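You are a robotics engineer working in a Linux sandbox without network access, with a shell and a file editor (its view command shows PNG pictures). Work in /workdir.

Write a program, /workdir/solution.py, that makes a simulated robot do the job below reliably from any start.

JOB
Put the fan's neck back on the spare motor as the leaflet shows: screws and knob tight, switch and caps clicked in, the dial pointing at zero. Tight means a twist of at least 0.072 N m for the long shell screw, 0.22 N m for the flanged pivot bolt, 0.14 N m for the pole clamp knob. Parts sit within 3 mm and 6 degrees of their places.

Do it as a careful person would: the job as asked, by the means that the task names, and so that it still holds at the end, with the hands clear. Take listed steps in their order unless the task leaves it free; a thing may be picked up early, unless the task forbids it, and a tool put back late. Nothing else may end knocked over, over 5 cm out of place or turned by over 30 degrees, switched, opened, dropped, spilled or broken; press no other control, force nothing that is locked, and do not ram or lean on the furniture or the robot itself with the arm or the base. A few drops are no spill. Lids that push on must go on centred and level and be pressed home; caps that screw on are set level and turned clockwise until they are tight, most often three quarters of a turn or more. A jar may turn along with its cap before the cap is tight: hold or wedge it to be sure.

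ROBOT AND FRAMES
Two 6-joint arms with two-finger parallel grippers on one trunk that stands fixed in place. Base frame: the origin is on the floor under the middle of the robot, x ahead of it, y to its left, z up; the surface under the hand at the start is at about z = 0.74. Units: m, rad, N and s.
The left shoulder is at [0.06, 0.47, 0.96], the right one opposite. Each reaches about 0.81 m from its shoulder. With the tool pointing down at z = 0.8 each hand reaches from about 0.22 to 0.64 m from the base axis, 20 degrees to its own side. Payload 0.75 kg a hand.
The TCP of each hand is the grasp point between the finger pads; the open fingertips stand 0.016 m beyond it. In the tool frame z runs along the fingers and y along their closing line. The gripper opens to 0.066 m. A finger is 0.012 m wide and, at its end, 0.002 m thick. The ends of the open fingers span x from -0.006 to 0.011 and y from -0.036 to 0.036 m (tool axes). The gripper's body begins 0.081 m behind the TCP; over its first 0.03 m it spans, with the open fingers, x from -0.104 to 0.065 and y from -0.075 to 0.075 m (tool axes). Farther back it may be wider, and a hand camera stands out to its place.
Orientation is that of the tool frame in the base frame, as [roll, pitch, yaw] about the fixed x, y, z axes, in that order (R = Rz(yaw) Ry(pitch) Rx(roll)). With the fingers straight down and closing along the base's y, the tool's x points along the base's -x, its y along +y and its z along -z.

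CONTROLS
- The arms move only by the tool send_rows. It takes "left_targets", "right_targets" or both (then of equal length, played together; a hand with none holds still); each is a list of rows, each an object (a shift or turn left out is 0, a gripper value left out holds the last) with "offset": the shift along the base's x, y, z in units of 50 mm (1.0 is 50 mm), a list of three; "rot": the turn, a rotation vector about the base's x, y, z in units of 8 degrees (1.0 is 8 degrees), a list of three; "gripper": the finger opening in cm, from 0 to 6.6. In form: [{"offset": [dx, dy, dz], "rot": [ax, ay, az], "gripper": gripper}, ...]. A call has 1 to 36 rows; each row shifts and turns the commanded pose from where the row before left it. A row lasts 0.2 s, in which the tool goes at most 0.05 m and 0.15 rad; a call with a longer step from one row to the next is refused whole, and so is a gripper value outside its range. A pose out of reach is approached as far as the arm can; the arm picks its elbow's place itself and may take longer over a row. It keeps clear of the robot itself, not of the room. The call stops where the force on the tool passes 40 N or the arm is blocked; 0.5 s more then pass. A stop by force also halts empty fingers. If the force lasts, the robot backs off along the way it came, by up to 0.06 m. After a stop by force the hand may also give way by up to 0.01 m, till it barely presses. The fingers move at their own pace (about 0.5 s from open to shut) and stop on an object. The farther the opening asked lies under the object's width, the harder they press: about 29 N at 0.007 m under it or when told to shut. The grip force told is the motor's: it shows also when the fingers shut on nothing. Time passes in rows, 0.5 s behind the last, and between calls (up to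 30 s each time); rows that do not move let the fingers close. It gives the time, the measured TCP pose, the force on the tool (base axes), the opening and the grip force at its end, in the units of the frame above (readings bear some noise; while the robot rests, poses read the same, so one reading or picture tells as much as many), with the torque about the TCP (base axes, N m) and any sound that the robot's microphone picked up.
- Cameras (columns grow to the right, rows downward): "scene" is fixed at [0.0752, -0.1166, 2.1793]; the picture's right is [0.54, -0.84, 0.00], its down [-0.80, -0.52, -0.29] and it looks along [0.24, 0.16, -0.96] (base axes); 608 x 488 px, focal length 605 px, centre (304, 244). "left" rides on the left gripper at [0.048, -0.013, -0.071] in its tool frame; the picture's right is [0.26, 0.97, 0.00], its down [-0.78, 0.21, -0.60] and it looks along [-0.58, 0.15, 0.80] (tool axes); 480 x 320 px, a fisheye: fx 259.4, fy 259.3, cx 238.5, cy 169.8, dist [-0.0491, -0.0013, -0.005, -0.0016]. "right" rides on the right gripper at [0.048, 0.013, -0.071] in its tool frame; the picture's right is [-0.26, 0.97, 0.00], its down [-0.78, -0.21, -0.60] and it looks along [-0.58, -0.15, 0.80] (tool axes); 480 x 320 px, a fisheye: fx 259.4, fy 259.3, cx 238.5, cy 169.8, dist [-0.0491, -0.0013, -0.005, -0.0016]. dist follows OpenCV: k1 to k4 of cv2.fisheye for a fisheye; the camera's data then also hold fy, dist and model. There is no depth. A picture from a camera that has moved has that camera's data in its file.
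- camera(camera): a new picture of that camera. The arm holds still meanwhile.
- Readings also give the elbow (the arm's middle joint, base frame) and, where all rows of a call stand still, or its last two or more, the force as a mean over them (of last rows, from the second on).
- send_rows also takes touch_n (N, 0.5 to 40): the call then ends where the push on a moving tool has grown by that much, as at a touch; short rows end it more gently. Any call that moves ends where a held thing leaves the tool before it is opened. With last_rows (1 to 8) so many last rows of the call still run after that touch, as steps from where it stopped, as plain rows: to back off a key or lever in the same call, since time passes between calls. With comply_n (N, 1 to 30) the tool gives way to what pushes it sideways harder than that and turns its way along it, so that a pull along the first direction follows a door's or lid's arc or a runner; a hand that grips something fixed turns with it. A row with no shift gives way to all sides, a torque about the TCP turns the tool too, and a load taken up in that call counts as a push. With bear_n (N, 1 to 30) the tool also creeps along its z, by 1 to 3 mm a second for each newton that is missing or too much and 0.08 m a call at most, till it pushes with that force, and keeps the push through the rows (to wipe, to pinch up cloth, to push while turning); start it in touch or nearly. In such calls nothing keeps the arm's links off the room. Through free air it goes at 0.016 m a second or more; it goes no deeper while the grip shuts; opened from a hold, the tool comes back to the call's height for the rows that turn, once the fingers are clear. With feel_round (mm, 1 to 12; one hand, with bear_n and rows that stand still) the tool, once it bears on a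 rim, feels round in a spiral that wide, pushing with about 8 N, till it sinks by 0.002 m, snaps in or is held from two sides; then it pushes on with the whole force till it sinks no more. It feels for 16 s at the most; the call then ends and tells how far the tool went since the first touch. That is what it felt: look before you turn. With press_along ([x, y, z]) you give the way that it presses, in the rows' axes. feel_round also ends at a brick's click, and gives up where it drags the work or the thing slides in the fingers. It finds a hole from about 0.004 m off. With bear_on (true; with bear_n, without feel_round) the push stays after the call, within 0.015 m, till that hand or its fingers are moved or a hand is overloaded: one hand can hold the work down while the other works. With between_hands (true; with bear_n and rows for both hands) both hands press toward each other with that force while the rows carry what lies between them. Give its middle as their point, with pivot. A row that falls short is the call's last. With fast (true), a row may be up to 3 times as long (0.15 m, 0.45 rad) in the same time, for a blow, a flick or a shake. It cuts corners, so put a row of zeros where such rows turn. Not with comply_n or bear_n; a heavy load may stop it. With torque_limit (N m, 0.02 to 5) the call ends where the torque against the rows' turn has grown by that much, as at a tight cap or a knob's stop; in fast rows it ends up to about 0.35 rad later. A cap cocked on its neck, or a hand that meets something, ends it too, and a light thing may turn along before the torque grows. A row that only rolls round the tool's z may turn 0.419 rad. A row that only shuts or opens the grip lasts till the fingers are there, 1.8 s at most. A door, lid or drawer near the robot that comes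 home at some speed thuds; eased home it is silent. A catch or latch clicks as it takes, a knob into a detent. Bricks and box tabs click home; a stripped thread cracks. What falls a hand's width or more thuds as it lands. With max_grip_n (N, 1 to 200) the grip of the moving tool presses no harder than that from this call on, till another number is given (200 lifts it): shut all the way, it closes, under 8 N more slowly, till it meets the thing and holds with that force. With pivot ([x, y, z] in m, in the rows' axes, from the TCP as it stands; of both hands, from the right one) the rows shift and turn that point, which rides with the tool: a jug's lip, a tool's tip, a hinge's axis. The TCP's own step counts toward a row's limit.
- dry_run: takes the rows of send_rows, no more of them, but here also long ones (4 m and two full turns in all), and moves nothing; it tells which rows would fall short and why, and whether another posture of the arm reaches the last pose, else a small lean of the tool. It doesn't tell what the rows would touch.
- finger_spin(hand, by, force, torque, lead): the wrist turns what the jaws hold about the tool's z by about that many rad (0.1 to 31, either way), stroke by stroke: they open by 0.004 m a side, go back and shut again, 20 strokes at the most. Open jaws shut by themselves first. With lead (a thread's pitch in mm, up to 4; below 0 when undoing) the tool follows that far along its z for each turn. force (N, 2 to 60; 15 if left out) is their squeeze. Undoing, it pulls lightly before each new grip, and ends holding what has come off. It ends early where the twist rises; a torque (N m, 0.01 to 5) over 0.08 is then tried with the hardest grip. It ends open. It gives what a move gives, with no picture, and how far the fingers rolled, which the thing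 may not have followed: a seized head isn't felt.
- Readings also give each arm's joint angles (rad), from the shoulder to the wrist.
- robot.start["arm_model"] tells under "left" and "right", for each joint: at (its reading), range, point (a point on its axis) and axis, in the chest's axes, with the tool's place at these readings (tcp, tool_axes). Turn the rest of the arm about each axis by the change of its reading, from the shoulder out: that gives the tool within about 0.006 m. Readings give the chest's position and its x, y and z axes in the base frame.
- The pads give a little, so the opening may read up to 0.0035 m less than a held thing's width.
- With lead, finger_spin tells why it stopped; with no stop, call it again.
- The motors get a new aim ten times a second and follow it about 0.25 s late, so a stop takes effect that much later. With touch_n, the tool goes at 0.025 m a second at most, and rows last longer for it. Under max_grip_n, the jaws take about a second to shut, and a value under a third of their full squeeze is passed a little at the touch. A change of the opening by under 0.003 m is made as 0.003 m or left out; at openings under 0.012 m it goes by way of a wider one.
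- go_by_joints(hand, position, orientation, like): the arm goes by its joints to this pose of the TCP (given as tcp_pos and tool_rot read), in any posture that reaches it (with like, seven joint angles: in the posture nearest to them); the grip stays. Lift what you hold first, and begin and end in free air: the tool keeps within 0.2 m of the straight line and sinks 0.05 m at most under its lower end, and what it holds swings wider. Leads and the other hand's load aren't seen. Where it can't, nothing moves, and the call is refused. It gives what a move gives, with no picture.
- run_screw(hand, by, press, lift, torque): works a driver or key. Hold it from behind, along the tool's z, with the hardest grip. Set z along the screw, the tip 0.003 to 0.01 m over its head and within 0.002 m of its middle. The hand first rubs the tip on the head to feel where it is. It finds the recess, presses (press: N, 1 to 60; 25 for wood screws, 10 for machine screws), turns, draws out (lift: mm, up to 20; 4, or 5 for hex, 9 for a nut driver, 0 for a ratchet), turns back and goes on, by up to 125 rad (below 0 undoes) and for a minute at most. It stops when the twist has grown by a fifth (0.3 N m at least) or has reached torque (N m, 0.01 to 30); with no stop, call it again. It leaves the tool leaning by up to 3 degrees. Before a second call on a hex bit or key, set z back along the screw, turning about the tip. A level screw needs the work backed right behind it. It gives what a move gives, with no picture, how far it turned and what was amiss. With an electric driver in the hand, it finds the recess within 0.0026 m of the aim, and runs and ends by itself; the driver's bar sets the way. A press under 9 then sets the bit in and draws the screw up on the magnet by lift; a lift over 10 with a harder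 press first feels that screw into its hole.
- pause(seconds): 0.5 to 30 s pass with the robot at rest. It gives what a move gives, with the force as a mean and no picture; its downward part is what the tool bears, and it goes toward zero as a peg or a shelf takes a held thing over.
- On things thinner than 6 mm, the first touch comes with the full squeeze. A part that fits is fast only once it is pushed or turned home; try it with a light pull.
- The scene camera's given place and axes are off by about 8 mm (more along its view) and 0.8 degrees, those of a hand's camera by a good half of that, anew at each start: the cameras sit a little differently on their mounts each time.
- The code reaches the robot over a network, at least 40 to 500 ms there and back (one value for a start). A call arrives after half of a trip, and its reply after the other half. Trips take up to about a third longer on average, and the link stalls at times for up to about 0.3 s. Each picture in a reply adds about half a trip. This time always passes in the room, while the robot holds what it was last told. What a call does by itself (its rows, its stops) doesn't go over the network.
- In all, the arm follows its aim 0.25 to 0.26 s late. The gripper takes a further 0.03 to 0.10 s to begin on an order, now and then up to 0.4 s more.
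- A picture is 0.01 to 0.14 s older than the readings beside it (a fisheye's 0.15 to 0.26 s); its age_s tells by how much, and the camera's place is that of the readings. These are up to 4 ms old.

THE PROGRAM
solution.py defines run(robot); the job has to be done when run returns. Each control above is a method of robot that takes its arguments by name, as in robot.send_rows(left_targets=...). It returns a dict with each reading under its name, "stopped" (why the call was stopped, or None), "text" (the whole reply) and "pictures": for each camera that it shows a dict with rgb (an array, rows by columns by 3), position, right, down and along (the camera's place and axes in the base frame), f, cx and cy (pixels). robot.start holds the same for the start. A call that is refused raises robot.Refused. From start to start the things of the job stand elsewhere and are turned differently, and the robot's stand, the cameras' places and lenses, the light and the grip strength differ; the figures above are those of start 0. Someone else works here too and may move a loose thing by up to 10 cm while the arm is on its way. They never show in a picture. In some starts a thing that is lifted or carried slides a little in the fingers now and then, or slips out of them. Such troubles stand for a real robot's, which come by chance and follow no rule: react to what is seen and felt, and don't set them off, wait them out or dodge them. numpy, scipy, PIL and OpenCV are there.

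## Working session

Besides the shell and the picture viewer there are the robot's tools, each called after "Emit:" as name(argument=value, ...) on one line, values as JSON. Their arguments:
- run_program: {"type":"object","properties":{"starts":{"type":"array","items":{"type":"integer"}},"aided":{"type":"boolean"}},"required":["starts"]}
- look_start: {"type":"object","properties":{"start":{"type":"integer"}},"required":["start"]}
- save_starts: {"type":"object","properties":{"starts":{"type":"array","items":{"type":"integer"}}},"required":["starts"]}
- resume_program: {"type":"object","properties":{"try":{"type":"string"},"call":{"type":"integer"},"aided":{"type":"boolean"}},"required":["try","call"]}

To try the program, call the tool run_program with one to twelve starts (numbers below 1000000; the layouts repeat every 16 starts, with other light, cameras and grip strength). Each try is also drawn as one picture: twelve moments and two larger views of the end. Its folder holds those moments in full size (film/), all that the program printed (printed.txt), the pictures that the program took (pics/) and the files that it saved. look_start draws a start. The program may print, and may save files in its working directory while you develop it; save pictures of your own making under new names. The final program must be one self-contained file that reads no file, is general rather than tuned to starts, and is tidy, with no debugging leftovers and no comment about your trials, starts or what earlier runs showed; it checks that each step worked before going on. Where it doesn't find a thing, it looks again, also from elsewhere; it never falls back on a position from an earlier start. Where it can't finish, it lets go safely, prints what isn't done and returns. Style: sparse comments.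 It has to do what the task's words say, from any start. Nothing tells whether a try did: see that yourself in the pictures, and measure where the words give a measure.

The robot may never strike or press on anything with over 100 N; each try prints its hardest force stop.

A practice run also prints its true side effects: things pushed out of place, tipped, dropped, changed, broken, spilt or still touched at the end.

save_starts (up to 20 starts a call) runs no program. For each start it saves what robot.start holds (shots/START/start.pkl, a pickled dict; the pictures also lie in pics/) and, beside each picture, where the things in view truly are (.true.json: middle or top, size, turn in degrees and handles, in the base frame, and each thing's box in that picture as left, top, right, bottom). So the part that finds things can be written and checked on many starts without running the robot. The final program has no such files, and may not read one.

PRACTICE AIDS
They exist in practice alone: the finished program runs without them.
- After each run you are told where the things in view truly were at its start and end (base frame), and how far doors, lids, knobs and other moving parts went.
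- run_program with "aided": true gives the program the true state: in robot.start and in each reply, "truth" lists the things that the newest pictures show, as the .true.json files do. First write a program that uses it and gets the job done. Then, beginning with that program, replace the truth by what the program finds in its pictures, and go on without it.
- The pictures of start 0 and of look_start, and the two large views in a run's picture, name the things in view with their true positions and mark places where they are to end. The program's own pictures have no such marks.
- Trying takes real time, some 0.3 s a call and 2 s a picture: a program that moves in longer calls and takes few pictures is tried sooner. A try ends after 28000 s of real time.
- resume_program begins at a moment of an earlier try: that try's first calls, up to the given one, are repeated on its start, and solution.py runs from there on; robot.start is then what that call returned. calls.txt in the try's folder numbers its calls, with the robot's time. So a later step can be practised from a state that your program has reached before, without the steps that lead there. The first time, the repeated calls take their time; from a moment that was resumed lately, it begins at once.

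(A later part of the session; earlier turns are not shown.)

```bash
cd /workdir; cat src/g_hands*; cat src/j_job*
```

```text
# ---------------------------------------------------------------- taking and setting down

EMPTY = 1.5 * MM


def peck(misses):
    """How far aside to aim after so many misses."""
    return turn(EZ, 137.5 * misses)[:3, 0] * 0.6 * MM * max(misses % 16 - 2, 0) ** 0.5


def shank_merits(picture, poses):
    """How well a screw's shank lies on edges and ends where they end, for a stack of its poses in the camera's frame."""
    tip, axis = poses[:, None, :3, 3], poses[:, None, :3, 2]
    across, arc = unit(np.cross(tip, axis)) * 2.4 * MM, np.linspace(0, np.pi, 12)[:, None]
    shank, strengths, lengths = tip + axis * np.linspace(0, 34, 40)[:, None] * MM, [], []
    for points in (shank + across, shank - across, tip + across * np.cos(arc) + np.cross(across, axis) * np.sin(arc)):
        uv = picture.project(points)
        steps = np.diff(uv, axis=1)
        strengths.append(sum(picture.support(uv[:, 1:] - steps / 2, steps[..., ::-1] * [1, -1], blur) / 255 for blur in (0, 1)))
        lengths.append(np.linalg.norm(steps, axis=-1))
    usual = (strengths[0] + strengths[1])[:, 15:].mean(1).max() / 2 + 1e-3
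    return sum(weight * ((strength / usual - 0.45) * length).sum(1) for strength, length, weight in zip(strengths, lengths, (1, 1, 2)))


class Hands(Room):
    """Looks, takes parts and sets them down."""

    def parked(self, arm):
        return arm.nominal_joints(pose([0.3, arm.shoulder[1], TABLE + 0.27]) @ DOWN)

    def go(self, arm, T, opening=None):
        for other in self.arms:
            if other is not arm and other.held is None:
                self.park(other)
        q = arm.joints(T)
        if not arm.allows(q):
            raise Trouble("that lies out of reach")
        self.travel(arm, q, opening)

    def park(self, arm):
        if np.abs(arm.q - self.parked(arm))[:3].max() > 0.1:
            self.travel(arm, np.r_[self.parked(arm)[:5], np.clip(arm.q[5], -0.5, 0.5)])

    def sight_bench(self, picture):
        arm = picture.arm
        arm.place(picture)
        search = WIDE_SEARCH if len(arm.sightings) < 10 else {}
        return arm.learn(picture, self.bench.T, arm.compare(picture, self.bench.shape, self.bench.T, self.things(self.bench), **search))

    def look(self, arm):
        picture = arm.picture()
        if arm.held is not None:
            picture.blockers.append((arm.held.shape, inv(arm.eye(None)) @ arm.grasp))
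        self.sight_bench(picture)
        return picture

    def refine(self, part, pictures, mm, degrees, blurs=(2, 1)):
        fit = Fit(part.shape, part.T, part.doubt(part.T, mm, degrees, rolled=10), pictures, self.things(part), blurs)
        note("refine", part, pictures, fit)
        if fit.count > 20 and fit.score > 0.25:
            part.T = fit.T
        return fit

    def check_grasp(self, arm, picture, *guesses):
        """Measures how the held part sits in the fingers. It may have slid there, a big part farther than a small one."""
        def fitted(grasp, blurs, mm, degrees):
            return Fit(part.shape, tool @ grasp, part.doubt(grasp, mm, degrees, PAD), [picture], self.things(), blurs)

        def merit(fit):
            between_pads = part.shape.distance(apply(inv(fit.T) @ tool, pads)).min(1).max() < 1.5 * MM
            return (fit.score - 0.1) * min(fit.count, 1.2 * usual) ** 0.5 * between_pads

        part, tool, slide = arm.held, arm.true(picture.q), min(arm.width / (10 * MM), 2.5)
        pads = np.array([HAND[:18:2, :3] + EY * side * arm.width / 2 for side in (1, -1)])
        picture.blockers.pop()
        fit = fitted(arm.grasp, (2, 1), (0.3 * slide + 0.1, 0.25, 0.3 * slide + 0.1), (1.2, 2.5, 1.5))
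        usual = max(fit.count, 40)
        far = [shift(z=z * slide) @ about(PAD, EY * a * DEG) @ arm.grasp for z, a in ((-2.4, 0), (2.4, 0), (4.8, 0), (0, -18), (0, 18))]
        for grasps, odds in (((arm.grasp, *guesses), 1.2), (far, 1.4)):
            slid = max((fitted(grasp, (3, 2, 1), (slide - 0.3, 0.3, slide - 0.3), (1.7 * slide, 10, 2.5)) for grasp in grasps), key=merit)
            if merit(slid) > odds * merit(fit) + 0.5:
                fit = slid
        note("grasp", part, [picture], fit, tool @ arm.grasp)
        if fit.count > 15 and fit.score > 0.2:
            arm.grasp = inv(tool) @ fit.T
        elif arm.width < EMPTY:
            raise Trouble(f"the {part.name} isn't in the fingers")
        picture.blockers.append((part.shape, inv(arm.eye(None)) @ arm.grasp))

    def check_screw(self, arm):
        """Measures how a held screw hangs, from either side of where the hand is, since the hole below would pass for its tip."""
        part, here, pictures = arm.held, arm.tool, []
        for side in (1, -1):
            arm.glide(here @ shift(y=13 * side), rest=1)
            pictures.append(self.look(arm))
        pitches, yaws = (a.ravel() * DEG for a in np.meshgrid(np.arange(-40, 40.1, 0.5), np.arange(-4, 4.1, 0.4)))
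        grasps = pose(PAD) @ spun(0, yaws) @ spun(1, pitches) @ pose(-PAD) @ arm.grasp
        merits = sum(shank_merits(picture, inv(arm.eye(None)) @ grasps) for picture in pictures)
        grasp = grasps[(merits - 2 * np.log1p((pitches / (5 * DEG)) ** 2)).argmax()]
        riding = [copy.copy(picture) for picture in pictures]
        for picture in riding:
            picture.T, picture.blockers = arm.eye(arm.q), picture.blockers[:2]
        fit = Fit(part.shape, arm.tool @ grasp, part.doubt(grasp, 0.3, (0.5, 0.7, 1.5), PAD), riding, [], (), (2, 1.5))
        note("grasp", part, riding, fit, arm.tool @ arm.grasp, "merit %.0f" % merits.max())
        arm.grasp = inv(arm.tool) @ fit.T
        return pictures

    def seat_of(self, key):
        seat = SEATS[key]
        return self.parts.get(seat.base, self.bench).T @ seat.T

    def check_seat(self, arm, key):
        """Measures afresh what the hand holds and the shell that bears a part's seat."""
        if arm.held is not None and arm.held.slender:
            pictures = self.check_screw(arm)
        else:
            pictures = [self.look(arm)]
            if arm.held is not None:
                self.check_grasp(arm, *pictures)
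        if SEATS[key].base:
            self.refine(self.parts[SEATS[key].base], pictures, (0.4, 0.7, 0.2), 0.3)
        return pictures

    def hover(self, arm, T, opening, least=25 * MM):
        """The lowest pose over T from which the hand can travel; where straight up lies out of reach, the shoulder alone lifts it."""
        load, heights = None if arm.held is None else apply(arm.grasp, arm.held.points), least + np.arange(0, 60, 5) * MM
        q = arm.joints(np.array([lifted(T, height) for height in heights]))
        q = np.where(arm.allows(q)[:, None], q, arm.joints(T) - np.outer(heights / REACH, np.eye(6)[1]))
        return arm.true(q[self.clearance(arm, q, opening, self.things(), load, 18 * MM).argmax()])

    def stance(self, point, tip=TIP, hover=30 * MM, arms=None, roll=0.0):
        """The arm and the pose with which a tip of the tool reaches a point most upright."""
        aslant = pose(R=rot(np.cross(unit(tip + EZ * self.busy.links[2]), EZ))) @ pose(-tip)
        for lean in np.arange(0, 30, 0.5):
            for arm in sorted(arms or self.arms, key=lambda arm: norm(point - arm.shoulder)):
                T = pose(point) @ turn(EZ, heading(point - arm.shoulder)) @ turn(EY, -lean) @ DOWN @ spun(2, roll) @ aslant
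                if arm.stretch(arm.joints(lifted(T, hover))) < REACH - 3 * MM:
                    return arm, T
        raise Trouble("that lies out of reach")

    def roomiest(self, arm, T, least, most, things, enough=2 * MM):
        """The widest opening for which the fingers have room."""
        openings = np.minimum(np.linspace(most, least, 7), WIDEST)
        return openings[self.clearance(arm, np.tile(arm.joints(T), (7, 1)), openings, things, enough=enough).round(4).argmax()]

    def come_down(self, arm, T, above, point=PAD, opening=None, within=0.45 * MM):
        """Stops a height over T, from where a dip takes a point of the tool to its place."""
        q = arm.joints(T)
        before = arm.true(q + np.eye(6)[1] * above / arm.jacobian(q, point)[2, 1])
        if arm.height(before) > 12 * MM:
            arm.glide(lifted(before, 8 * MM), 12 * MM, opening=opening)
        if opening is not None or norm(apply(before - arm.tool, point)) > 2.5 * MM:
            arm.glide(before, 3 * MM, opening=opening)
        arm.settle(T, point, within)
        note("settled", arm, T, point)

    def take(self, part, take):
        arm, before, width = take.arm, part.T, part.widths[take.grip]
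        above = self.hover(arm, take.tool, take.opening, 30 * MM)
        self.go(arm, above, self.roomiest(arm, above, take.opening, WIDEST, self.things(), 15 * MM))
        if self.refine(part, [self.look(arm)], (1.5, 1.5, 0.5), (0.7, 0.7, 3)).score < 0.19:
            raise Trouble(f"the {part.name} isn't where it was")
        T = part.T @ inv(before) @ take.tool
        if part.fold > 4 or not arm.allows(arm.joints(T)):
            T = pose(apply(T, PAD) - apply(take.tool, PAD)) @ take.tool
        opening = self.roomiest(arm, T, take.opening - 2 * MM, take.opening + 9 * MM, self.things(part))
        self.come_down(arm, T, 5 * MM, opening=opening, within=0.7 * MM)
        arm.dip(T)
        arm.grip(0)
        note("gripped", arm, T, PAD)
        if arm.width < 0.5 * width - 4 * MM or arm.width > take.opening:
            raise Trouble(f"the {part.name} isn't in the fingers")
        lying = inv(arm.tool) @ part.T
        grip = max(part.turns @ part.grips[take.grip], key=lambda grip: np.trace(lying @ grip))
        arm.held, arm.grasp = part, pose((apply(lying @ grip, PAD) - PAD) * [1, 0, 1]) @ inv(grip)
        if self.distance(apply(part.T, part.points), [(self.bench.shape, self.bench.T)]).min() < -3 * MM:
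            arm.draw_out(18 * MM, 3 * MM)
        arm.glide(self.hover(arm, T, width, 30 * MM), 10 * MM, rest=1)
        self.check_grasp(arm, self.look(arm), lying)

    def placing(self, arm, poses, lead, costs=0, leans=(2, 4, 6)):
        """The handiest of some poses for the held part, or None. At need it leans about its point `lead`, as if turned in the fingers."""
        for lean, rise in ((0, 1), (0, 4), *((lean, 4) for lean in leans)):
            tools = np.concatenate([poses @ inv(arm.grasp) @ about(apply(arm.grasp, lead), EY * way * lean * DEG) for way in (1, -1)])
            cost = self.effort(arm, lifted(tools, rise * MM), arm.width + 4 * MM, self.things(), 35).reshape(2, -1) + costs
            if np.isfinite(cost).any():
                return tools[(cost.ravel() + 0.05 * np.abs(arm.joints(tools)[:, 5] - arm.q[5])).argmin()] @ arm.grasp
        return None

    def sink(self, arm, depth, point=PAD, pace=4 * MM):
        """Lowers the tool straight by a depth, or till it bears."""
        T = lifted(arm.tool, -depth)
        for _ in range(20):
            left = arm.height(T)
            if left < 4 * MM or arm.bears():
                break
            arm.glide(lifted(T, max(left - pace, 2 * MM)), 2 * MM, free=False)
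            note("sink", arm, T, PAD)
        return arm.dip(T, point, 2)

    def press(self, arm, force, point):
        """Bears straight down through a point of the tool till a click or a force, then eases off."""
        aim = arm.aim
        with contextlib.suppress(Trouble):
            for _ in range(8):
                missing = force - arm.force[2]
                if missing < 1.5 or arm.clicked:
                    break
                arm.play([arm.aim - arm.jacobian(arm.q, point)[2] * min(0.8 * missing, 10) / STIFFNESS])
                note("press", arm, arm.tool, PAD)
            arm.play([aim])

    def withdraw(self, arm):
        """Opens the jaws a little, lifts them clear and opens them as far as there is room."""
        T = arm.tool
        arm.grip(self.roomiest(arm, T, arm.width + 6 * MM, arm.width + 14 * MM, self.things()))
        if arm.held is not None:
            arm.held.T, arm.held = T @ arm.grasp, None
        above = self.hover(arm, T, WIDEST, 25 * MM)
        arm.glide(above, 8 * MM)
        arm.grip(self.roomiest(arm, above, arm.width, WIDEST, self.things(), 10 * MM))

    def set_down(self, arm, stops):
        """Sets the held part down at the best of the stops, and makes sure of how it lies."""
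        part, (poses, _, remaining) = arm.held, stops
        costs = np.repeat(np.minimum(remaining, 30), part.fold)
        goal = self.placing(arm, np.concatenate(poses), part.shape.middle, costs, (4, 8, 15, 25, 40, 60))
        T = self.stance(poses[0, 0, :3, 3], arms=[arm])[1] if goal is None else goal @ inv(arm.grasp)
        jaws = HAND[:, :3] + HAND[:, 3:4] * EY * arm.width
        T = lifted(T, TABLE - min(apply(T @ arm.grasp, part.points)[:, 2].min(), apply(T, jaws)[:, 2].min()))
        self.go(arm, self.hover(arm, T, arm.width))
        self.come_down(arm, T, 5 * MM, within=3 * MM)
        arm.dip(lifted(T, -1 * MM), ticks=2)
        self.withdraw(arm)
        part.T = part.settled(part.T, TABLE)
        if self.refine(part, [self.look(arm)], (2, 2, 0.1), (0.1, 0.1, 5)).score < 0.25:
            raise Trouble(f"the {part.name} doesn't lie as it was set down")


# ---------------------------------------------------------------- the job

PUSH = 32
TIGHTENED_AFTER = dict(screw2=("screw1", "screw2"), bolt=("bolt",))


class Job(Driving):
    def insert(self, arm, key, goal):
        """Sets the held part into its seat, feeling round for it where it doesn't go in; tells whether it did."""
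        part, seat = arm.held, SEATS[key]
        spin = max(part.turns, key=lambda spin: np.trace(inv(goal) @ self.seat_of(key) @ spin))
        self.go(arm, self.hover(arm, goal @ inv(arm.grasp), arm.width, seat.entry - seat.drop + 18 * MM))
        arm.clicked = False
        for _ in range(12):
            self.check_seat(arm, key)
            goal = self.placing(arm, pose(peck(part.misses) + EZ * seat.drop) @ self.seat_of(key) @ spin[None], seat.lead)
            if goal is None:
                break
            T, lead = lifted(goal, -seat.drop) @ inv(arm.grasp), apply(arm.grasp, seat.lead)
            self.come_down(arm, lifted(T, seat.entry), 4 * MM, lead)
            note("picture", arm)
            arm.dip(lifted(T, seat.entry - 2.5 * MM), lead, 2)
            self.sink(arm, arm.height(T, lead) - (seat.drop or -1.5 * MM), lead)
            note("inserted", arm, T, lead)
            if arm.clicked or arm.height(T, lead) < seat.inside:
                if seat.push:
                    self.press(arm, PUSH, lead)
                    note("inserted", arm, T, lead)
                self.withdraw(arm)
                part.T, part.wound = self.seat_of(key) @ spin, 0
                return True
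            part.misses += 1
            arm.glide(lifted(T, seat.entry + 8 * MM))
        arm.glide(self.hover(arm, arm.tool, arm.width, 10 * MM))
        return False

    def press_home(self, key):
        """Presses on a part's top with the fingertips; tells whether it clicked."""
        height, opening = SEATS[key].push
        arm, T = self.stance(apply(self.seat_of(key), EZ * height))
        self.go(arm, self.hover(arm, T, opening), opening)
        self.come_down(arm, T, 8 * MM, TIP, within=1 * MM)
        arm.clicked = False
        self.sink(arm, 10 * MM, TIP)
        self.press(arm, PUSH, TIP)
        note("inserted", arm, T, TIP)
        self.withdraw(arm)
        return arm.clicked

    def seated(self, arm, key):
        """Looks whether a part sits in its place, in doubt from other sides too; if not, its pose is what the pictures show."""
        part, seat, pictures = self.parts[key], SEATS[key], [self.look(arm)]
        T = lifted(part.T, seat.drop * bool(seat.thread))
        for again in (True, False):
            home, astray = (Fit(part.shape, T, part.doubt(T, *doubt), pictures, self.things(part), (3, 2, 1))
                            for doubt in (((0.6, 0.6, 0.6 + 2 * bool(seat.thread)), 1), (3, 6)))
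            note("refine", part, pictures, home)
            note("refine", part, pictures, astray)
            near = norm(apply(astray.T - T, part.shape.middle)) < 2.5 * MM and angle(astray.T[:3, 2], T[:3, 2]) < 5
            good = home.score > max(0.15, 0.75 * astray.score) or near and astray.score > 0.2
            if good or not again:
                part.T = home.T if good else astray.T
                return good
            top = np.r_[apply(T, part.shape.middle)[:2], apply(T, part.points)[:, 2].max() + 15 * MM]
            pictures += self.tour(top[None], np.ones(1), 2, 0.12)

    def confirm(self, arm, key):
        self.parts[key].fitted = self.seated(arm, key) and (not SEATS[key].push or self.press_home(key))
        return self.parts[key].fitted

    def seats(self, key):
        return lifted(self.seat_of(key), SEATS[key].drop) @ self.parts[key].turns

    def advance(self, key):
        """Moves a part one leg toward its seat; tells whether it is in there now."""
        part, seat = self.parts[key], SEATS[key]
        if part.fitted:
            return True
        if part.T is None:
            self.regain(part)
        take, stops = self.route(part, self.seats(key))
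        note("route", part, take, stops)
        if not np.isfinite(take.cost):
            return self.make_room(key)
        self.take(part, take)
        goal = None if stops else self.placing(take.arm, self.seats(key), seat.lead)
        if goal is None or not self.insert(take.arm, key, goal):
            self.set_down(take.arm, stops or self.stops(part, self.seats(key), self.things()))
            return False
        part.fitted = take.arm.clicked
        return part.fitted or self.confirm(take.arm, key)

    def move_aside(self, key, obstacles=()):
        part = self.parts[key]
        take = self.snatch(part, self.things(part))
        note("route", part, take, True)
        if not np.isfinite(take.cost):
            return self.make_room(key)
        things = [*self.things(), *obstacles]
        self.take(part, take)
        poses, there, _ = self.stops(part, part.T[None], things, (0.3, 0.38, -0.25))
        self.set_down(take.arm, (poses, there, 3 * (poses[:, 0, 2, 2] != part.stays[0][2, 2])))
        return True

    def make_room(self, key):
        """Moves the loose part aside that lies nearest to one which can't be taken."""
        part = self.parts[key]
        gaps = {k: self.distance(apply(part.T, part.points), [(p.shape, p.T)]).min() for k, p in self.parts.items()
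                if p is not part and p.T is not None and not p.fitted and k not in SCREW_HOLES}
        for other in sorted(gaps, key=gaps.get):
            if gaps[other] < FAR and np.isfinite(self.snatch(self.parts[other], self.things(self.parts[other])).cost):
                self.persist(other, self.move_aside)
                return False
        raise Trouble(f"there is no way to take the {part.name}")

    def clear_cradle(self):
        """Moves the parts aside that the shells would come to stand over."""
        lower = self.seat_of("lower")
        shells = [(self.parts["lower"].shape, lower), (self.parts["upper"].shape, lower @ SEATS["upper"].T)]
        fixed = self.things(*self.parts.values())
        for key, part in self.parts.items():
            if part.T is None or part.fitted or key in ("lower", *SCREW_HOLES):
                continue
            if self.distance(apply(part.T, part.points), shells, 0.13).min() < 0.12:
                later = self.snatch(part, fixed + shells[:1 + (SEATS[key].base != "lower")], 4)
                if later.cost > self.snatch(part, fixed, 4).cost + 2:
                    self.persist(key, functools.partial(self.move_aside, obstacles=shells))

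    def recover(self, key):
        """Frees the hands after a mishap, and finds the part again."""
        part, arm = self.parts[key], self.busy
        holders = [arm for arm in self.arms if arm.held is self.driver]
        if holders:
            if holders[0].width < EMPTY:
                raise Trouble("the screwdriver has dropped")
            if holders == [arm]:
                arm.rise(12 * MM)
            return
        if arm.held is not None:
            arm.grip(0)
            if arm.width > EMPTY:
                arm.glide(self.hover(arm, arm.tool, arm.width, 10 * MM))
                self.check_grasp(arm, self.look(arm))
                return self.set_down(arm, self.stops(part, self.seats(key), self.things()))
        self.withdraw(arm)
        if part.T is not None and not part.fitted and norm(apply(part.T - self.seat_of(key), part.shape.middle)[:2]) < 8 * MM:
            part.T = max(self.seat_of(key) @ part.turns, key=lambda T: np.trace(inv(T) @ part.T))
            self.confirm(arm, key)
        if not part.fitted:
            self.regain(part)

    def persist(self, key, step):
        """Repeats a step till it tells that it is done, recovering from mishaps between."""
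        mishaps, troubled = [], False
        note("key", key)
        for _ in range(12):
            try:
                if troubled:
                    self.recover(key)
                troubled = False
                if step(key):
                    return
            except (Trouble, self.robot.Refused) as trouble:
                note("TROUBLE", trouble)
                mishaps.append(trouble)
                troubled = True
                if len(mishaps) > 4:
                    break
        raise Trouble(mishaps[-1] if mishaps else f"the {self.parts[key].name} doesn't go into its place")

    def mount(self, key):
        return self.advance(key) and (not SEATS[key].thread or self.twirl(key))

    def fit_part(self, key):
        if key == "lower":
            self.clear_cradle()
        self.persist(key, self.mount)
        for fastener in TIGHTENED_AFTER.get(key, ()):
            note("snapshot", "drive_" + fastener)
            self.persist(fastener, self.drive)
        self.persist(key, lambda _: self.stow_driver())

    def clear_hands(self):
        """Puts away whatever the hands hold, and takes them clear of the work."""
        with contextlib.suppress(Trouble, self.robot.Refused):
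            self.stow_driver()
        for arm in sorted(self.arms, key=lambda arm: arm is not self.busy):
            self.busy = arm
            with contextlib.suppress(Trouble, self.robot.Refused):
                if arm.held is not None:
                    self.set_down(arm, self.stops(arm.held, arm.held.T[None], self.things()))
            with contextlib.suppress(Trouble, self.robot.Refused):
                self.park(arm)


def run(robot):
    job, steps = Job(robot), list(SEATS)
    try:
        job.survey()
        while steps:
            job.fit_part(steps[0])
            steps.pop(0)
        print("The neck is on the motor.")
    except (Trouble, robot.Refused) as trouble:
        print(f"Stopped: {trouble}. Not done: {', '.join(job.parts[key].name for key in steps)}.")
    job.clear_hands()
```

```bash
cd /workdir; cat src/i_driver*; cat src/d_arm*
```

```text
# ---------------------------------------------------------------- the screwdriver

COLLAR, HANDLE, SUNK = 109 * MM, 153 * MM, 64 * MM
# The bit's thin end doesn't show in pictures; it lies that far from where it seems, in the left hand's axes.
BIT = np.array([1.7, -0.4, 0]) * MM
# How far the hand rolls to either side, bare and with the screwdriver; its own friction shows as a twist of up to IDLE_TWIST.
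SWING, BIT_SWING, IDLE_TWIST = 2.65, 1.7, 0.1


class Driving(Search):
    """The right hand fetches the screwdriver by its collar; the left one, which reaches the neck, takes it from behind."""

    meeting = collar_grip = None

    def first_free(self, arm, tools, moves, things, load=None, enough=15 * MM):
        """The first of some tool poses that leaves the hand room, also after each of some moves, or else the roomiest."""
        spare = np.full(len(tools), enough)
        for poses in (tools, *(move(tools) for move in moves)):
            q = arm.joints(poses)
            ok = arm.allows(q) & (arm.stretch(q) < REACH - 12 * MM) & (np.abs(q[:, 5]) < 2.8) & (q[:, 4] > 0.5) & (spare > 0)
            spare[~ok] = -1
            if ok.any():
                spare[ok] = np.minimum(spare[ok], self.clearance(arm, q[ok], 50 * MM, things, load, enough))
        if spare.max() < 0:
            raise Trouble("there is no room to handle the screwdriver")
        return tools[spare.argmax()]

    def clasp(self, arm, T, back, point):
        """Takes the screwdriver at T, coming along the fingers."""
        driver, height = self.driver, apply(inv(self.driver.T) @ T, point)[2]
        self.go(arm, T @ pose(-back * EZ), WIDEST)
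        if self.refine(driver, [self.look(arm)], (2, 2, 1), (1.5, 1.5, 5), (3, 2, 1)).score < 0.25:
            raise Trouble("the screwdriver isn't where it was")
        T = pose(apply(driver.T, height * EZ) - apply(T, point)) @ T
        arm.glide(T, 12 * MM, opening=46 * MM)
        arm.trim(T, point)
        arm.grip(0)
        note("gripped", arm, T, point)
        if arm.width < 15 * MM:
            raise Trouble("the screwdriver isn't in the fingers")
        grasp = inv(arm.tool) @ driver.T
        arm.held, arm.grasp = driver, pose(-apply(grasp, height * EZ) * EY) @ grasp

    def unclasp(self, arm, back):
        arm.grip(46 * MM)
        self.driver.T, arm.held = arm.tool @ arm.grasp, None
        poses = np.array([arm.tool @ pose(-share * back * EZ) for share in (1, 0.85, 0.7, 0.55)])
        arm.glide(poses[arm.allows(arm.joints(poses)).argmax()], 12 * MM)

    def hold_out(self, arm, T):
        self.go(arm, T)
        self.check_grasp(arm, self.look(arm))
        self.driver.T, self.busy = arm.tool @ arm.grasp, self.arms[arm is self.arms[0]]

    def draw_driver(self):
        """Lifts the screwdriver out of its block with the right hand."""
        arm = self.busy = self.arms[1]
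        collar = pose(apply(self.driver.T, COLLAR * EZ))
        tools = np.array([collar @ turn(EZ, yaw) @ turn(EY, -tilt) @ turn(EX, 180) @ pose(-PAD)
                          for tilt in (70, 64, 58) for yaw in (98, 90, 82, 10, 0)])
        T = self.first_free(arm, tools, (lambda T: lifted(T, 90 * MM), lambda T: T @ shift(z=-55)), self.things(self.driver), enough=8 * MM)
        self.clasp(arm, T, 55 * MM, PAD)
        T, self.collar_grip = arm.tool, inv(arm.grasp)
        arm.draw_out(SUNK - 10 * MM, 6 * MM)
        arm.glide(lifted(T, 90 * MM), free=False)
        self.check_grasp(arm, self.look(arm))

    def pass_left(self):
        left, right = self.arms
        held = pose(R=right.tool[:3, :3]) @ pose(-right.grasp[:3, 3])
        tools = np.array([pose([x, y, TABLE + z]) @ turn(EZ, yaw - heading(held[:3, 2])) @ held for z in (0.07, 0.09)
                          for x, y in ((0.28, 0.03), (0.24, 0.02), (0.3, 0.08), (0.22, -0.01)) for yaw in (125, 115, 135)])
        load = apply(right.grasp, self.driver.points)
        self.hold_out(right, self.first_free(right, tools, (lambda T: T @ shift(z=-55),), self.things(), load))
        self.meeting = self.driver.T
        tools = self.driver.T @ self.driver.turns @ pose(HANDLE * EZ) @ DOWN
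        self.clasp(left, self.first_free(left, tools, (lambda T: T @ shift(z=-85),), self.things(self.driver)), 85 * MM, TIP)
        self.unclasp(right, 55 * MM)
        self.check_grasp(left, self.look(left))

    def pass_right(self):
        left, right = self.arms
        tools = np.array([shift(-d / 3, d) @ self.meeting @ inv(left.grasp) for d in (0, 25, 50, 75, 100)])
        load = apply(left.grasp, self.driver.points)
        self.hold_out(left, self.first_free(left, tools, (lambda T: T @ shift(z=-70),), self.things(), load))
        self.clasp(right, self.driver.T @ self.collar_grip, 55 * MM, PAD)
        self.unclasp(left, 85 * MM)
        self.check_grasp(right, self.look(right))

    def sheathe_driver(self):
        """Lowers the screwdriver into its block with the right hand."""
        arm, home = self.arms[1], self.bench.T @ DRIVER_HOLE
        self.go(arm, lifted(home @ inv(arm.grasp), 88 * MM))
        for misses in range(12):
            self.check_grasp(arm, self.look(arm))
            T, tip = pose(1.5 * peck(misses)) @ home @ inv(arm.grasp), arm.grasp[:3, 3]
            arm.glide(lifted(T, SUNK + 3 * MM), 3 * MM)
            arm.trim(lifted(T, SUNK + 3 * MM), tip)
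            note("gripped", arm, T, tip)
            self.sink(arm, arm.height(T, tip) - 2 * MM, tip, 7 * MM)
            note("inserted", arm, T, tip)
            if arm.height(T, tip) < SUNK - 20 * MM:
                self.unclasp(arm, 55 * MM)
                self.driver.T = home
                return
            arm.glide(lifted(T, SUNK + 12 * MM))
        raise Trouble("the screwdriver doesn't go into its block")

    def wield_driver(self):
        left, right = self.arms
        if left.held is None:
            if right.held is None:
                self.draw_driver()
            self.pass_left()
        return left

    def stow_driver(self):
        left, right = self.arms
        if left.held is not None:
            self.pass_right()
        if right.held is not None:
            self.sheathe_driver()
            if self.refine(self.driver, [self.look(right)], (2, 2, 1), (1.5, 1.5, 5), (3, 2, 1)).score < 0.25:
                raise Trouble("the screwdriver doesn't stand in its block")
        return True

    def wind(self, arm, point, end, torque, astray=lambda: False):
        """Rolls the hand on in small steps; tells whether it bore a torque with some to spare before the roll's end."""
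        twists, goal = [0], 1.4 * torque + IDLE_TWIST
        while arm.q[5] < end - 0.25 * (twists[-1] < 0.7 * goal) and min(twists[-2:]) < goal and not astray():
            arm.roll(np.clip(0.3 * (goal + IDLE_TWIST / 2 - max(twists[-2:])) / goal, 0.03, 0.3) if twists[-1] < goal else 0.01, point)
            twists.append(arm.twist())
        note("stroke", arm, point, np.array(twists) * 100, [arm.torque[2] * 100])
        return min(twists[-2:]) >= goal and not astray()

    def aim_bit(self, arm, key, aside):
        """Looks at the bit and the screw; returns the bit's place on the tool and the pose in which it meets the head."""
        part, pictures = self.parts[key], self.check_seat(arm, key)
        proud, tip = SEATS[key].thread.proud(part.wound), arm.grasp[:3, 3] + BIT
        part.T = lifted(self.seat_of(key), proud)
        if not SEATS[key].base:
            self.refine(part, pictures, (1, 1, 0.3), 0.1)
        return tip, self.bit_stance(arm, key, tip, aside)

    def bit_stance(self, arm, key, tip, aside=0):
        return self.stance(apply(self.parts[key].T, EZ * SEATS[key].thread.head) + aside, tip, 14 * MM, [arm], -BIT_SWING)[1]

    def press_and_turn(self, arm, key, aside):
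        """One stroke of the screwdriver; tells whether the bit sat in the recess and whether the screw is tight."""
        def astray():
            off = apply(arm.tool, tip) - apply(T, tip)
            return norm(off[:2]) > 4 * MM or off[2] < -4.5 * MM or off[2] > -0.4 * MM and arm.q[5] > begun + 1.3

        self.go(arm, lifted(self.bit_stance(arm, key, arm.grasp[:3, 3] + BIT), 12 * MM))
        for _ in range(2):
            tip, T = self.aim_bit(arm, key, aside)
            self.come_down(arm, T, 3.5 * MM, tip, within=0.5 * MM)
            arm.nudge(np.zeros(6), relax=True)
        arm.dip(lifted(T, -5.5 * MM), tip, 2)
        note("stroke", arm, tip, tip * 1e3)
        begun = arm.q[5]
        tight = self.wind(arm, tip, BIT_SWING + 0.3, SEATS[key].thread.torque, astray)
        engaged = not astray()
        self.parts[key].wound += engaged * (arm.q[5] - begun - 0.4) / (2 * np.pi)
        note("shot", arm, self.parts[key])
        self.draw_bit(arm, tip)
        return engaged, tight

    def drive(self, key):
        """Tightens a screw with the screwdriver, which is taken afresh once it has turned askew in the fingers."""
        part, thread, misses = self.parts[key], SEATS[key].thread, 0
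        part.T = lifted(self.seat_of(key), thread.proud(part.wound))
        for _ in range(14 + int(2 * max(thread.turns - part.wound, 0))):
            arm = self.wield_driver()
            if angle(arm.grasp[:3, 2], -EZ) > 7:
                self.pass_right()
                self.pass_left()
            engaged, tight = self.press_and_turn(arm, key, 1.3 * peck(misses))
            misses += not engaged
            if tight:
                self.check_seat(arm, key)
                return True
        raise Trouble(f"the {part.name} doesn't get tight")

    def draw_bit(self, arm, tip):
        """Under a twist the bit wedges in the recess and lifts the work, so it is unwound and wiggled on its way out."""
        arm.roll(-0.05 - max(arm.twist(), 0) / ROLL_STIFFNESS, tip)
        arm.nudge(np.zeros(6), relax=True)
        arm.rise(3 * MM, tip)
        note("shot", arm, self.driver)
        for by in (0.05, -0.05):
            arm.roll(by, tip)
        arm.rise(10 * MM, tip)

    def pinch_head(self, arm, T, thread, proud):
        """Shuts the fingertips on a fastener's head. They stand on its flange if it has one, which gives them the most of a low head."""
        T = lifted(T, proud if thread.flanged else proud / 2)
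        if arm.height(T, TIP) > 9 * MM:
            self.come_down(arm, T, (1 + 3 * thread.flanged) * MM, TIP, thread.opening, 1.5 * MM)
        if thread.flanged:
            arm.settle(T, TIP, 1.1 * MM)
            arm.dip(lifted(T, -2 * MM), TIP, 2)
        else:
            arm.settle(T, TIP, 1.1 * MM, 0.6 * MM + 0.1 * proud)
            arm.nudge(np.zeros(6), relax=True)
        arm.grip(0)
        note("stroke", arm, TIP)
        return arm.width > EMPTY

    def turn_head(self, arm, part, thread):
        """One stroke of the fingers, which may slip off; tells whether a screw is about snug, or a knob tight."""
        begun, left, tight = arm.q[5], 2 * np.pi * (thread.turns - 0.2 - part.wound), False
        with contextlib.suppress(Trouble):
            if thread.head or left > 2 * SWING:
                arm.roll(np.clip(left, 0.1, 2 * SWING))
            else:
                tight = self.wind(arm, TIP, SWING + 0.1, 1.15 * thread.torque)
        part.wound += (arm.q[5] - begun) / (2 * np.pi)
        return part.wound > thread.turns - 0.4 if thread.head else tight

    def twirl(self, key):
        """Runs a fastener in with the fingers. What they leave of a screw's turns falls to the screwdriver."""
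        part, thread, empty = self.parts[key], SEATS[key].thread, 0
        note("snapshot", "turn_" + key)
        arm, T = self.stance(apply(self.seat_of(key), EZ * thread.level), hover=22 * MM, roll=-SWING)
        self.go(arm, lifted(T, 22 * MM), thread.opening)
        self.check_seat(arm, key)
        part.T = self.seat_of(key)
        T = pose(apply(part.T, EZ * thread.level) - apply(T, TIP)) @ T
        for strokes_left in range(19, -1, -1):
            felt = self.pinch_head(arm, lifted(T, -empty * MM), thread, thread.proud(part.wound))
            empty = 0 if felt else empty + 1
            done = felt and self.turn_head(arm, part, thread)
            if done or empty > 3 or not strokes_left:
                break
            arm.grip(thread.opening)
            if thread.flanged:
                arm.rise(4 * MM, TIP)
            if felt:
                arm.roll(arm.joints(T)[5] - arm.q[5])
        arm.nudge(np.zeros(6), relax=True)
        self.withdraw(arm)
        if not (part.wound or thread.flanged and self.seated(arm, key)):
            part.T, part.fitted = None, False
            raise Trouble(f"the {part.name} isn't in its hole")
        if not (done or thread.head):
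            raise Trouble(f"the {part.name} doesn't get tight")
        return True


# ---------------------------------------------------------------- an arm

DOWN = turn(EY, 180)
PAD = np.array([3.0, 0, 13.0]) * MM
TIP = np.array([0, 0, 15.4]) * MM
WIDEST = 66 * MM
REACH = 0.6
# A joint hangs by SAG, trails its aim by PLAY in the way it last moved, and gives by 1 / STIFFNESS under a torque.
SAG = np.array([0, 20.0, 8.0, 0, 1.0, 0]) * 1e-3
PLAY = np.array([2.5, 15.0, 6.0, 3.0, 3.5, 3.0]) * 1e-3
LEEWAY = np.array([0.05, 0.003, 0.05, 0.05, 0.05, 0.05])
TICK = 1.6e-3
STIFFNESS = np.array([200.0, 430, 430, 100, 100, 50])
ROLL_STIFFNESS = 9.3
# Doubt about the arm's base, its joints' zeros and the camera's mount.
DOUBT = np.r_[np.array([20, 20, 7]) * MM, np.array([0.4, 0.4, 2, 0.6, 0.6, 0.6, 2.5, 2.5, 2.5]) * DEG, [3.5 * MM] * 3, [0.45 * DEG] * 3]
FINGERS = {side: finger_shape(side) for side in (1, -1)}
FAT_FINGERS = {side: finger_shape(side, 0.9) for side in (1, -1)}


class Trouble(Exception):
    """A step went otherwise than planned."""


def spun(axis, angles):
    """Rotations about one coordinate axis, as a stack of poses."""
    i, j = (axis + 1) % 3, (axis + 2) % 3
    T = np.zeros(np.shape(angles) + (4, 4)) + np.eye(4)
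    T[..., i, i] = T[..., j, j] = np.cos(angles)
    T[..., j, i] = np.sin(angles)
    T[..., i, j] = -T[..., j, i]
    return T


def small_log(T):
    w = [T[..., 2, 1] - T[..., 1, 2], T[..., 0, 2] - T[..., 2, 0], T[..., 1, 0] - T[..., 0, 1]]
    return np.concatenate([T[..., :3, 3], np.stack(w, -1) / 2], -1)


def lifted(T, height):
    return pose(EZ * height) @ T


def between(A, B, share):
    return pose(A[:3, 3] + share * (B[:3, 3] - A[:3, 3]), rot(share * rotvec(B[:3, :3] @ A[:3, :3].T)) @ A[:3, :3])


class Arm:
    """Kinematics, calibration and motion. Poses are true ones; joint values are as the motors read them."""

    def __init__(self, robot, side):
        self.robot, self.side = robot, side
        model, chest = robot.start["arm_model"][side], np.array(robot.start["chest position"])
        self.shoulder, elbow, wrist = np.array(model["point"])[[1, 3, 5]] + chest
        tool = pose(model["tcp"] + chest, np.array(model["tool_axes"]).T)
        self.links = norm(elbow - self.shoulder), norm(wrist - elbow), norm(tool[:3, 3] - wrist)
        self.forget()
< truncated lines 310-321 >
...kinematics

    def chain(self, q):
        """Frames at the elbow, the wrist and the tool."""
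        upper, fore, hand = (pose(EX * length) for length in self.links)
        elbow = pose(self.shoulder) @ spun(2, q[..., 0]) @ spun(1, q[..., 1]) @ upper
        wrist = elbow @ spun(1, q[..., 2]) @ fore
        return elbow, wrist, wrist @ spun(0, q[..., 3]) @ spun(1, q[..., 4]) @ spun(0, q[..., 5]) @ (hand @ spun(1, np.pi / 2))

    def nominal(self, q):
        return self.chain(q)[2]

    def nominal_joints(self, T):
        upper, fore, hand = self.links
        v = T[..., :3, 3] - hand * T[..., :3, 2] - self.shoulder
        waist = np.arctan2(v[..., 1], v[..., 0])
        elbow = np.arccos(np.clip(((v * v).sum(-1) - upper ** 2 - fore ** 2) / (2 * upper * fore), -1, 1))
        shoulder = -np.arctan2(v[..., 2], np.hypot(v[..., 0], v[..., 1])) - np.arctan2(fore * np.sin(elbow), upper + fore * np.cos(elbow))
        M = spun(1, -shoulder - elbow) @ spun(2, -waist) @ T @ spun(1, -np.pi / 2)
        wrist = np.arctan2(M[..., 1, 0], -M[..., 2, 0]), np.arccos(np.clip(M[..., 0, 0], -1, 1)), np.arctan2(M[..., 0, 1], M[..., 0, 2])
        return np.stack([waist, shoulder, elbow, *wrist], -1)

    def base(self, errors):
        return pose(self.shoulder) @ exp(errors[:6]) @ pose(-self.shoulder)

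    def true(self, q, errors=None):
        errors = self.errors if errors is None else errors
        return self.base(errors) @ self.nominal(q + errors[6:12])

    def joints(self, T):
        return self.nominal_joints(inv(self.base(self.errors)) @ T) - self.errors[6:12]

    def stretch(self, q):
        upper, fore, _ = self.links
        return np.sqrt(upper ** 2 + fore ** 2 + 2 * upper * fore * np.cos(q[..., 2]))

    def unsteadiness(self, q):
        """The nearer the arm is to being straight, the more its elbow jitters."""
        return 8 * np.exp((self.stretch(q) - REACH) / (30 * MM))

    def allows(self, q):
        within = ((q > self.limits[0]) & (q < self.limits[1])).all(-1)
        return within & (self.stretch(q) < REACH) & (self.stretch(q) > 0.17) & (q[..., 4] > 0.2) & (np.abs(q[..., [0, 3]]) < 1.9).all(-1)

    def jacobian(self, q, point=(0, 0, 0)):
        """How a point of the tool moves and turns with each joint, in the room's axes."""
        T = self.true(q + np.vstack([np.zeros(6), np.eye(6) * 1e-6])) @ pose(point)
        return adjoint(pose(R=T[0, :3, :3])) @ small_log(inv(T[0]) @ T[1:]).T / 1e-6

    @property
    def tool(self):
        return self.true(self.q)

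    # calibration

    def forget(self):
        self.errors, self.doubt, self.sightings = np.zeros(18), np.diag(DOUBT ** 2), []

    def eye(self, q, errors=None):
        """The camera's pose in the room, or without joint values in the tool's frame."""
        errors = self.errors if errors is None else errors
        mount = self.mount @ exp(errors[12:])
        return mount if q is None else self.true(q, errors) @ mount

    def eye_jacobian(self, q):
        back = np.linalg.inv(self.eye(q))
        return np.stack([small_log(back @ self.eye(q, self.errors + e)) for e in np.eye(18) * 1e-6], -1) / 1e-6

    def compare(self, picture, shape, T, others, carried=False, **search):
        """Fits a shape whose pose T is known, in the room or on the tool, within the doubt about the camera."""
        A, J = adjoint(inv(T) @ picture.T), self.eye_jacobian(None if carried else picture.q)
        return Fit(shape, T, A @ (2 * J @ self.doubt @ J.T + spread(0.4, 0.12)) @ A.T, [picture], others, **search)

    def learn(self, picture, T, fit, carried=False):
        """Takes a good fit as a measurement of where the camera truly is."""
        if fit.count < 60 or fit.score < 0.27:
            return False
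        q, A = None if carried else picture.q, adjoint(inv(fit.T) @ picture.T)
        information = 0.3 * A.T @ fit.information @ A
        information = np.linalg.solve(np.eye(6) + information @ spread(0.15, 0.05), information)
        self.sightings.append((q, self.eye(q) @ inv(picture.T) @ T @ inv(fit.T) @ picture.T, information))
        self.calibrate()
        self.place(picture)
        return True

    def recentre(self):
        """Shifts and turns all sightings so that the arm's base stands at its own place; returns that change."""
        change = inv(self.base(self.errors * np.isin(range(18), (0, 1, 5))))
        self.sightings = [(q, T if q is None else change @ T, information) for q, T, information in self.sightings]
        self.calibrate()
        return change

    def calibrate(self):
        groups = [[s for s in self.sightings if (s[0] is None) == carried] for carried in (False, True)]
        for _ in range(3):
            H, b = np.diag(DOUBT ** -2), -self.errors / DOUBT ** 2
            for group in filter(None, groups):
                q, seen, information = zip(*group)
                q = None if q[0] is None else np.array(q)
                miss = small_log(np.linalg.inv(self.eye(q)) @ np.array(seen))
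                J = np.broadcast_to(self.eye_jacobian(q), (len(miss), 6, 18))
                chi = np.einsum("ni,nij,nj->n", miss, information, miss)
                weighted = J.transpose(0, 2, 1) @ (np.array(information) / np.sqrt(1 + chi / 8)[:, None, None])
                H, b = H + (weighted @ J).sum(0), b + (weighted @ miss[..., None]).sum(0)[:, 0]
            self.doubt = np.linalg.inv(H)
            self.errors = self.errors + self.doubt @ b

    def place(self, picture):
        picture.T = self.eye(picture.q)
        back = inv(self.eye(None))
        picture.blockers[:2] = [(FAT_FINGERS[s], back @ pose(EY * s * picture.width / 2)) for s in (1, -1)]

    def picture(self):
        picture = Picture(self.robot.camera(camera=self.side)["pictures"][self.side])
        picture.q, picture.width, picture.arm = self.q, self.width, self
        self.place(picture)
        return picture

    def sight_fingers(self, picture):
        solids = [Hull(s.corners / MM + [0, side * picture.width / MM / 2, 0], i == 0)
                  for side in (1, -1) for i, s in enumerate(FINGERS[side].solids)]
        picture.blockers = []
        fit = self.compare(picture, Shape(solids), self.true(picture.q), [], carried=True, **WIDE_SEARCH)
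        self.learn(picture, self.true(picture.q), fit, carried=True)
        self.place(picture)
        return fit

    # motion

    def read(self, reply):
        self.q = self.zeros + self.signs * np.delete(reply[self.side + "_joint angles"], 2)
        self.width = reply[self.side + "_width"]
        self.force, self.torque = np.array(reply[self.side + "_contact_force"]), np.array(reply[self.side + "_ft_torque"])

    def aim_for(self, q, way=0):
        """The aim under which the joints come to rest at q, having moved a given way; the shoulder's load grows with reach."""
        load = np.ones(6)
        load[1] = (self.links[0] * np.cos(q[1]) + self.links[1] * np.cos(q[1] + q[2])) / 0.48
        return q + (self.lag + PLAY * way) * load

    def jump(self, q, mend=True):
        """Goes by the joints, after which the aim is known exactly, whereas rows let it drift."""
        T = self.nominal(q)
        angles = np.arctan2(T[2, 1], T[2, 2]), -np.arcsin(T[2, 0]), np.arctan2(T[1, 0], T[0, 0])
        like = np.insert((q - self.zeros) * self.signs, 2, 0)
        self.moved(q, self.robot.go_by_joints(hand=self.side, position=T[:3, 3].tolist(), orientation=np.array(angles).tolist(),
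                                              like=like.tolist()), mend)

    def moved(self, aim, reply, mend=True):
        self.read(reply)
        self.aim = aim
        self.clicked |= any(line.startswith("heard") and ("snap" in line or "click" in line) for line in reply["text"].splitlines())
        if reply["stopped"]:
            self.aim, self.way = self.q, np.zeros(6)
            if mend:
                with contextlib.suppress(self.robot.Refused):
                    self.jump(self.aim_for(self.q), mend=False)
            raise Trouble(f"the {self.side} arm was stopped")

    def play(self, aims, opening=None, fast=False):
        """Sends joint aims as rows."""
        steps = []
        for a, b in zip([self.aim, *aims], aims):
            way = log(inv(self.nominal(a)) @ self.nominal(b))
            steps += list(np.linspace(a, b, 2 + int(max(norm(way[:3]) / 0.048, norm(way[3:]) / (0.42 if fast else 0.145))))[1:])
        for first in range(0, len(steps), 36):
            part = np.array(steps[first:first + 36])
            T = self.nominal(np.vstack([self.aim, part]))
            rows = [{"offset": ((B[:3, 3] - A[:3, 3]) / 0.05).round(9).tolist(),
                     "rot": (rotvec(B[:3, :3] @ A[:3, :3].T) / (8 * DEG)).round(9).tolist()} for A, B in zip(T, T[1:])]
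            if opening is not None:
                rows[0]["gripper"] = float(np.clip(opening * 100, 0, 6.6))
            self.moved(part[-1], self.robot.send_rows(**{self.side + "_targets": rows}, fast=fast))

    def follow(self, path, opening=None, rest=0, free=True):
        """Moves the joints along a path. In free air, what they fall short by is made up for in later moves."""
        aims, start = [], self.q
        for before, q in zip([start, *path], path):
            self.way = np.clip(self.way + (q - before) / 0.0005, -1, 1)
            aims.append(self.aim_for(q, self.way))
        self.play(aims + aims[-1:] * rest, opening)
        if free:
            short = (path[-1] - self.q) * (np.abs(self.q - start) > 0.006)
            self.lag = np.clip(self.lag + 0.2 * short, -SAG - PLAY, -SAG + PLAY)

    def nudge(self, step, relax=False, ticks=1):
        """A small step of some joints; one that sticks gets a further tick each time. Relaxed, the others don't creep."""
        way = np.sign(step)
        change = way * np.maximum(way * (self.aim_for(self.q + step, 0.85 * way) - self.aim), ticks * TICK)
        if relax:
            change = np.where(way, change, self.aim_for(self.q) - self.aim)
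        self.way = np.where(way, way, self.way * (not relax))
        try:
            self.jump(self.aim + change)
        except self.robot.Refused as e:
            note("refused", e)
            self.play([self.aim + change])

    def grip(self, opening):
        self.play([self.aim], opening)

    def roll(self, by, point=TIP):
        """Rolls the hand clockwise about the line from the wrist through a point of the tool."""
        axis = unit(point + EZ * self.links[2])
        q = self.joints(self.tool @ np.array([about(point, axis * a) for a in np.linspace(0, by, 2 + int(abs(by) / 0.34))]))
        self.play(list(self.aim + np.unwrap(q, axis=0)[1:] - q[0]), fast=True)

    def twist(self):
        """The torque with which the hand rolls clockwise, from how far it trails its aim."""
        return (self.aim[5] - self.q[5]) * ROLL_STIFFNESS

    def paced(self, a, b):
        """A straight way in joint space, cut into rows."""
        shares = np.linspace(0, 1, 41)
        T = self.nominal(a + shares[:, None] * (b - a))
        steps = small_log(np.linalg.inv(T[:-1]) @ T[1:])
        time = np.r_[0, np.cumsum(np.maximum(np.linalg.norm(steps[:, :3], axis=1) / 0.032, np.linalg.norm(steps[:, 3:], axis=1) / 0.1))]
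        return list(a + np.interp(np.linspace(0, time[-1], int(time[-1]) + 2)[1:], time, shares)[:, None] * (b - a))

    def glide(self, T, pace=6 * MM, **how):
        """Moves the tool in a straight line."""
        start = self.tool
        way = log(inv(start) @ T)
        n = 1 + int(max(norm(way[:3]) / pace, norm(way[3:]) / 0.08))
        path = self.joints(np.array([between(start, T, (i + 1) / n) for i in range(n)]))
        if (self.stretch(path) > REACH + 4 * MM).any() or np.abs(np.diff([self.q, *path], axis=0)).max() > 1:
            raise Trouble("that lies out of reach")
        self.follow(list(path), **how)

    def settle(self, T, point=PAD, within=0.45 * MM, height=None, tries=9):
        """Sets the wrist so that the shoulder alone, in going down, takes a point of the tool to its place in T.

        With a tolerance for the height, the elbow takes it there instead, which it does in finer steps.
        """
        joints = [1 if height is None else 2, 3, 4, 5]
        for left in range(tries, -1, -1):
            miss = apply(T, point) - apply(self.tool, point)
            twist = rotvec(T[:3, :3] @ self.tool[:3, :3].T)[2]
            J = self.jacobian(self.q, point)[[0, 1, 2, 5]]
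            if height is not None and abs(miss[2]) < height:
                miss[2] = 0
            step, A = np.zeros(6), J[:, joints]
            step[joints] = np.linalg.solve(A.T @ A + 0.01 ** 2 * np.eye(4), A.T @ np.r_[miss, twist])
            off = np.abs(step) * np.r_[0, 0, 0, np.linalg.norm(J[:2, 3:5], axis=0), 0.045] / within
            off[2] = 0 if height is None else abs(miss[2]) / height
            if off.max() < 1 or not left:
                return
            step *= off >= 1
            if 0 < abs(step[3]) < 0.005:
                step[0], step[3] = step[3] * (J[:2, 3] @ J[:2, 0]) / (J[:2, 0] @ J[:2, 0]), 0
            self.nudge(step, relax=True)

    def trim(self, T, point=PAD, within=1 * MM):
        """Brings all joints to their values for T, till a point of the tool is in its place."""
        for _ in range(6):
            step = self.joints(T) - self.q
            if norm(apply(T, point) - apply(self.tool, point)) < within or np.abs(step).max() < 1.5 * TICK:
                return
            self.nudge(step * (np.abs(step) > 1.5 * TICK), relax=True)

    def draw_out(self, height, step):
        """Lifts a thing out of a narrow hole, each joint aiming only a little ahead, so that it doesn't wedge."""
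        T = self.tool
        for _ in range(40):
            risen = max(self.height(T), 0)
            if risen > height:
                return
            way = self.joints(lifted(T, 1.2 * risen + step)) - self.q
            self.nudge(way * (np.abs(way) > TICK), relax=True)
            note("sink", self, T, PAD)
        raise Trouble("it sticks in its hole")

    def rise(self, height, point=PAD):
        """Lifts the tool by the shoulder alone."""
        T = lifted(self.tool, height)
        for _ in range(6):
            if self.height(T, point) < -0.25 * height:
                self.nudge(np.eye(6)[1] * self.height(T, point) / -self.jacobian(self.q, point)[2, 1], ticks=2)

    def height(self, T, point=PAD):
        return (apply(self.tool, point) - apply(T, point))[2]

    def bears(self):
        return self.force[2] > 8

    def dip(self, T, point=PAD, ticks=1):
        """Lowers the tool by the shoulder till it bears or is down at T; tells how far above T it is then."""
        for _ in range(14):
            left = self.height(T, point)
            if left < 0.6 * MM or self.bears():
                break
            self.nudge(np.eye(6)[1] * min(left, 3 * MM) / -self.jacobian(self.q, point)[2, 1], ticks=ticks)
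            note("sink", self, T, point)
        return self.height(T, point)
```

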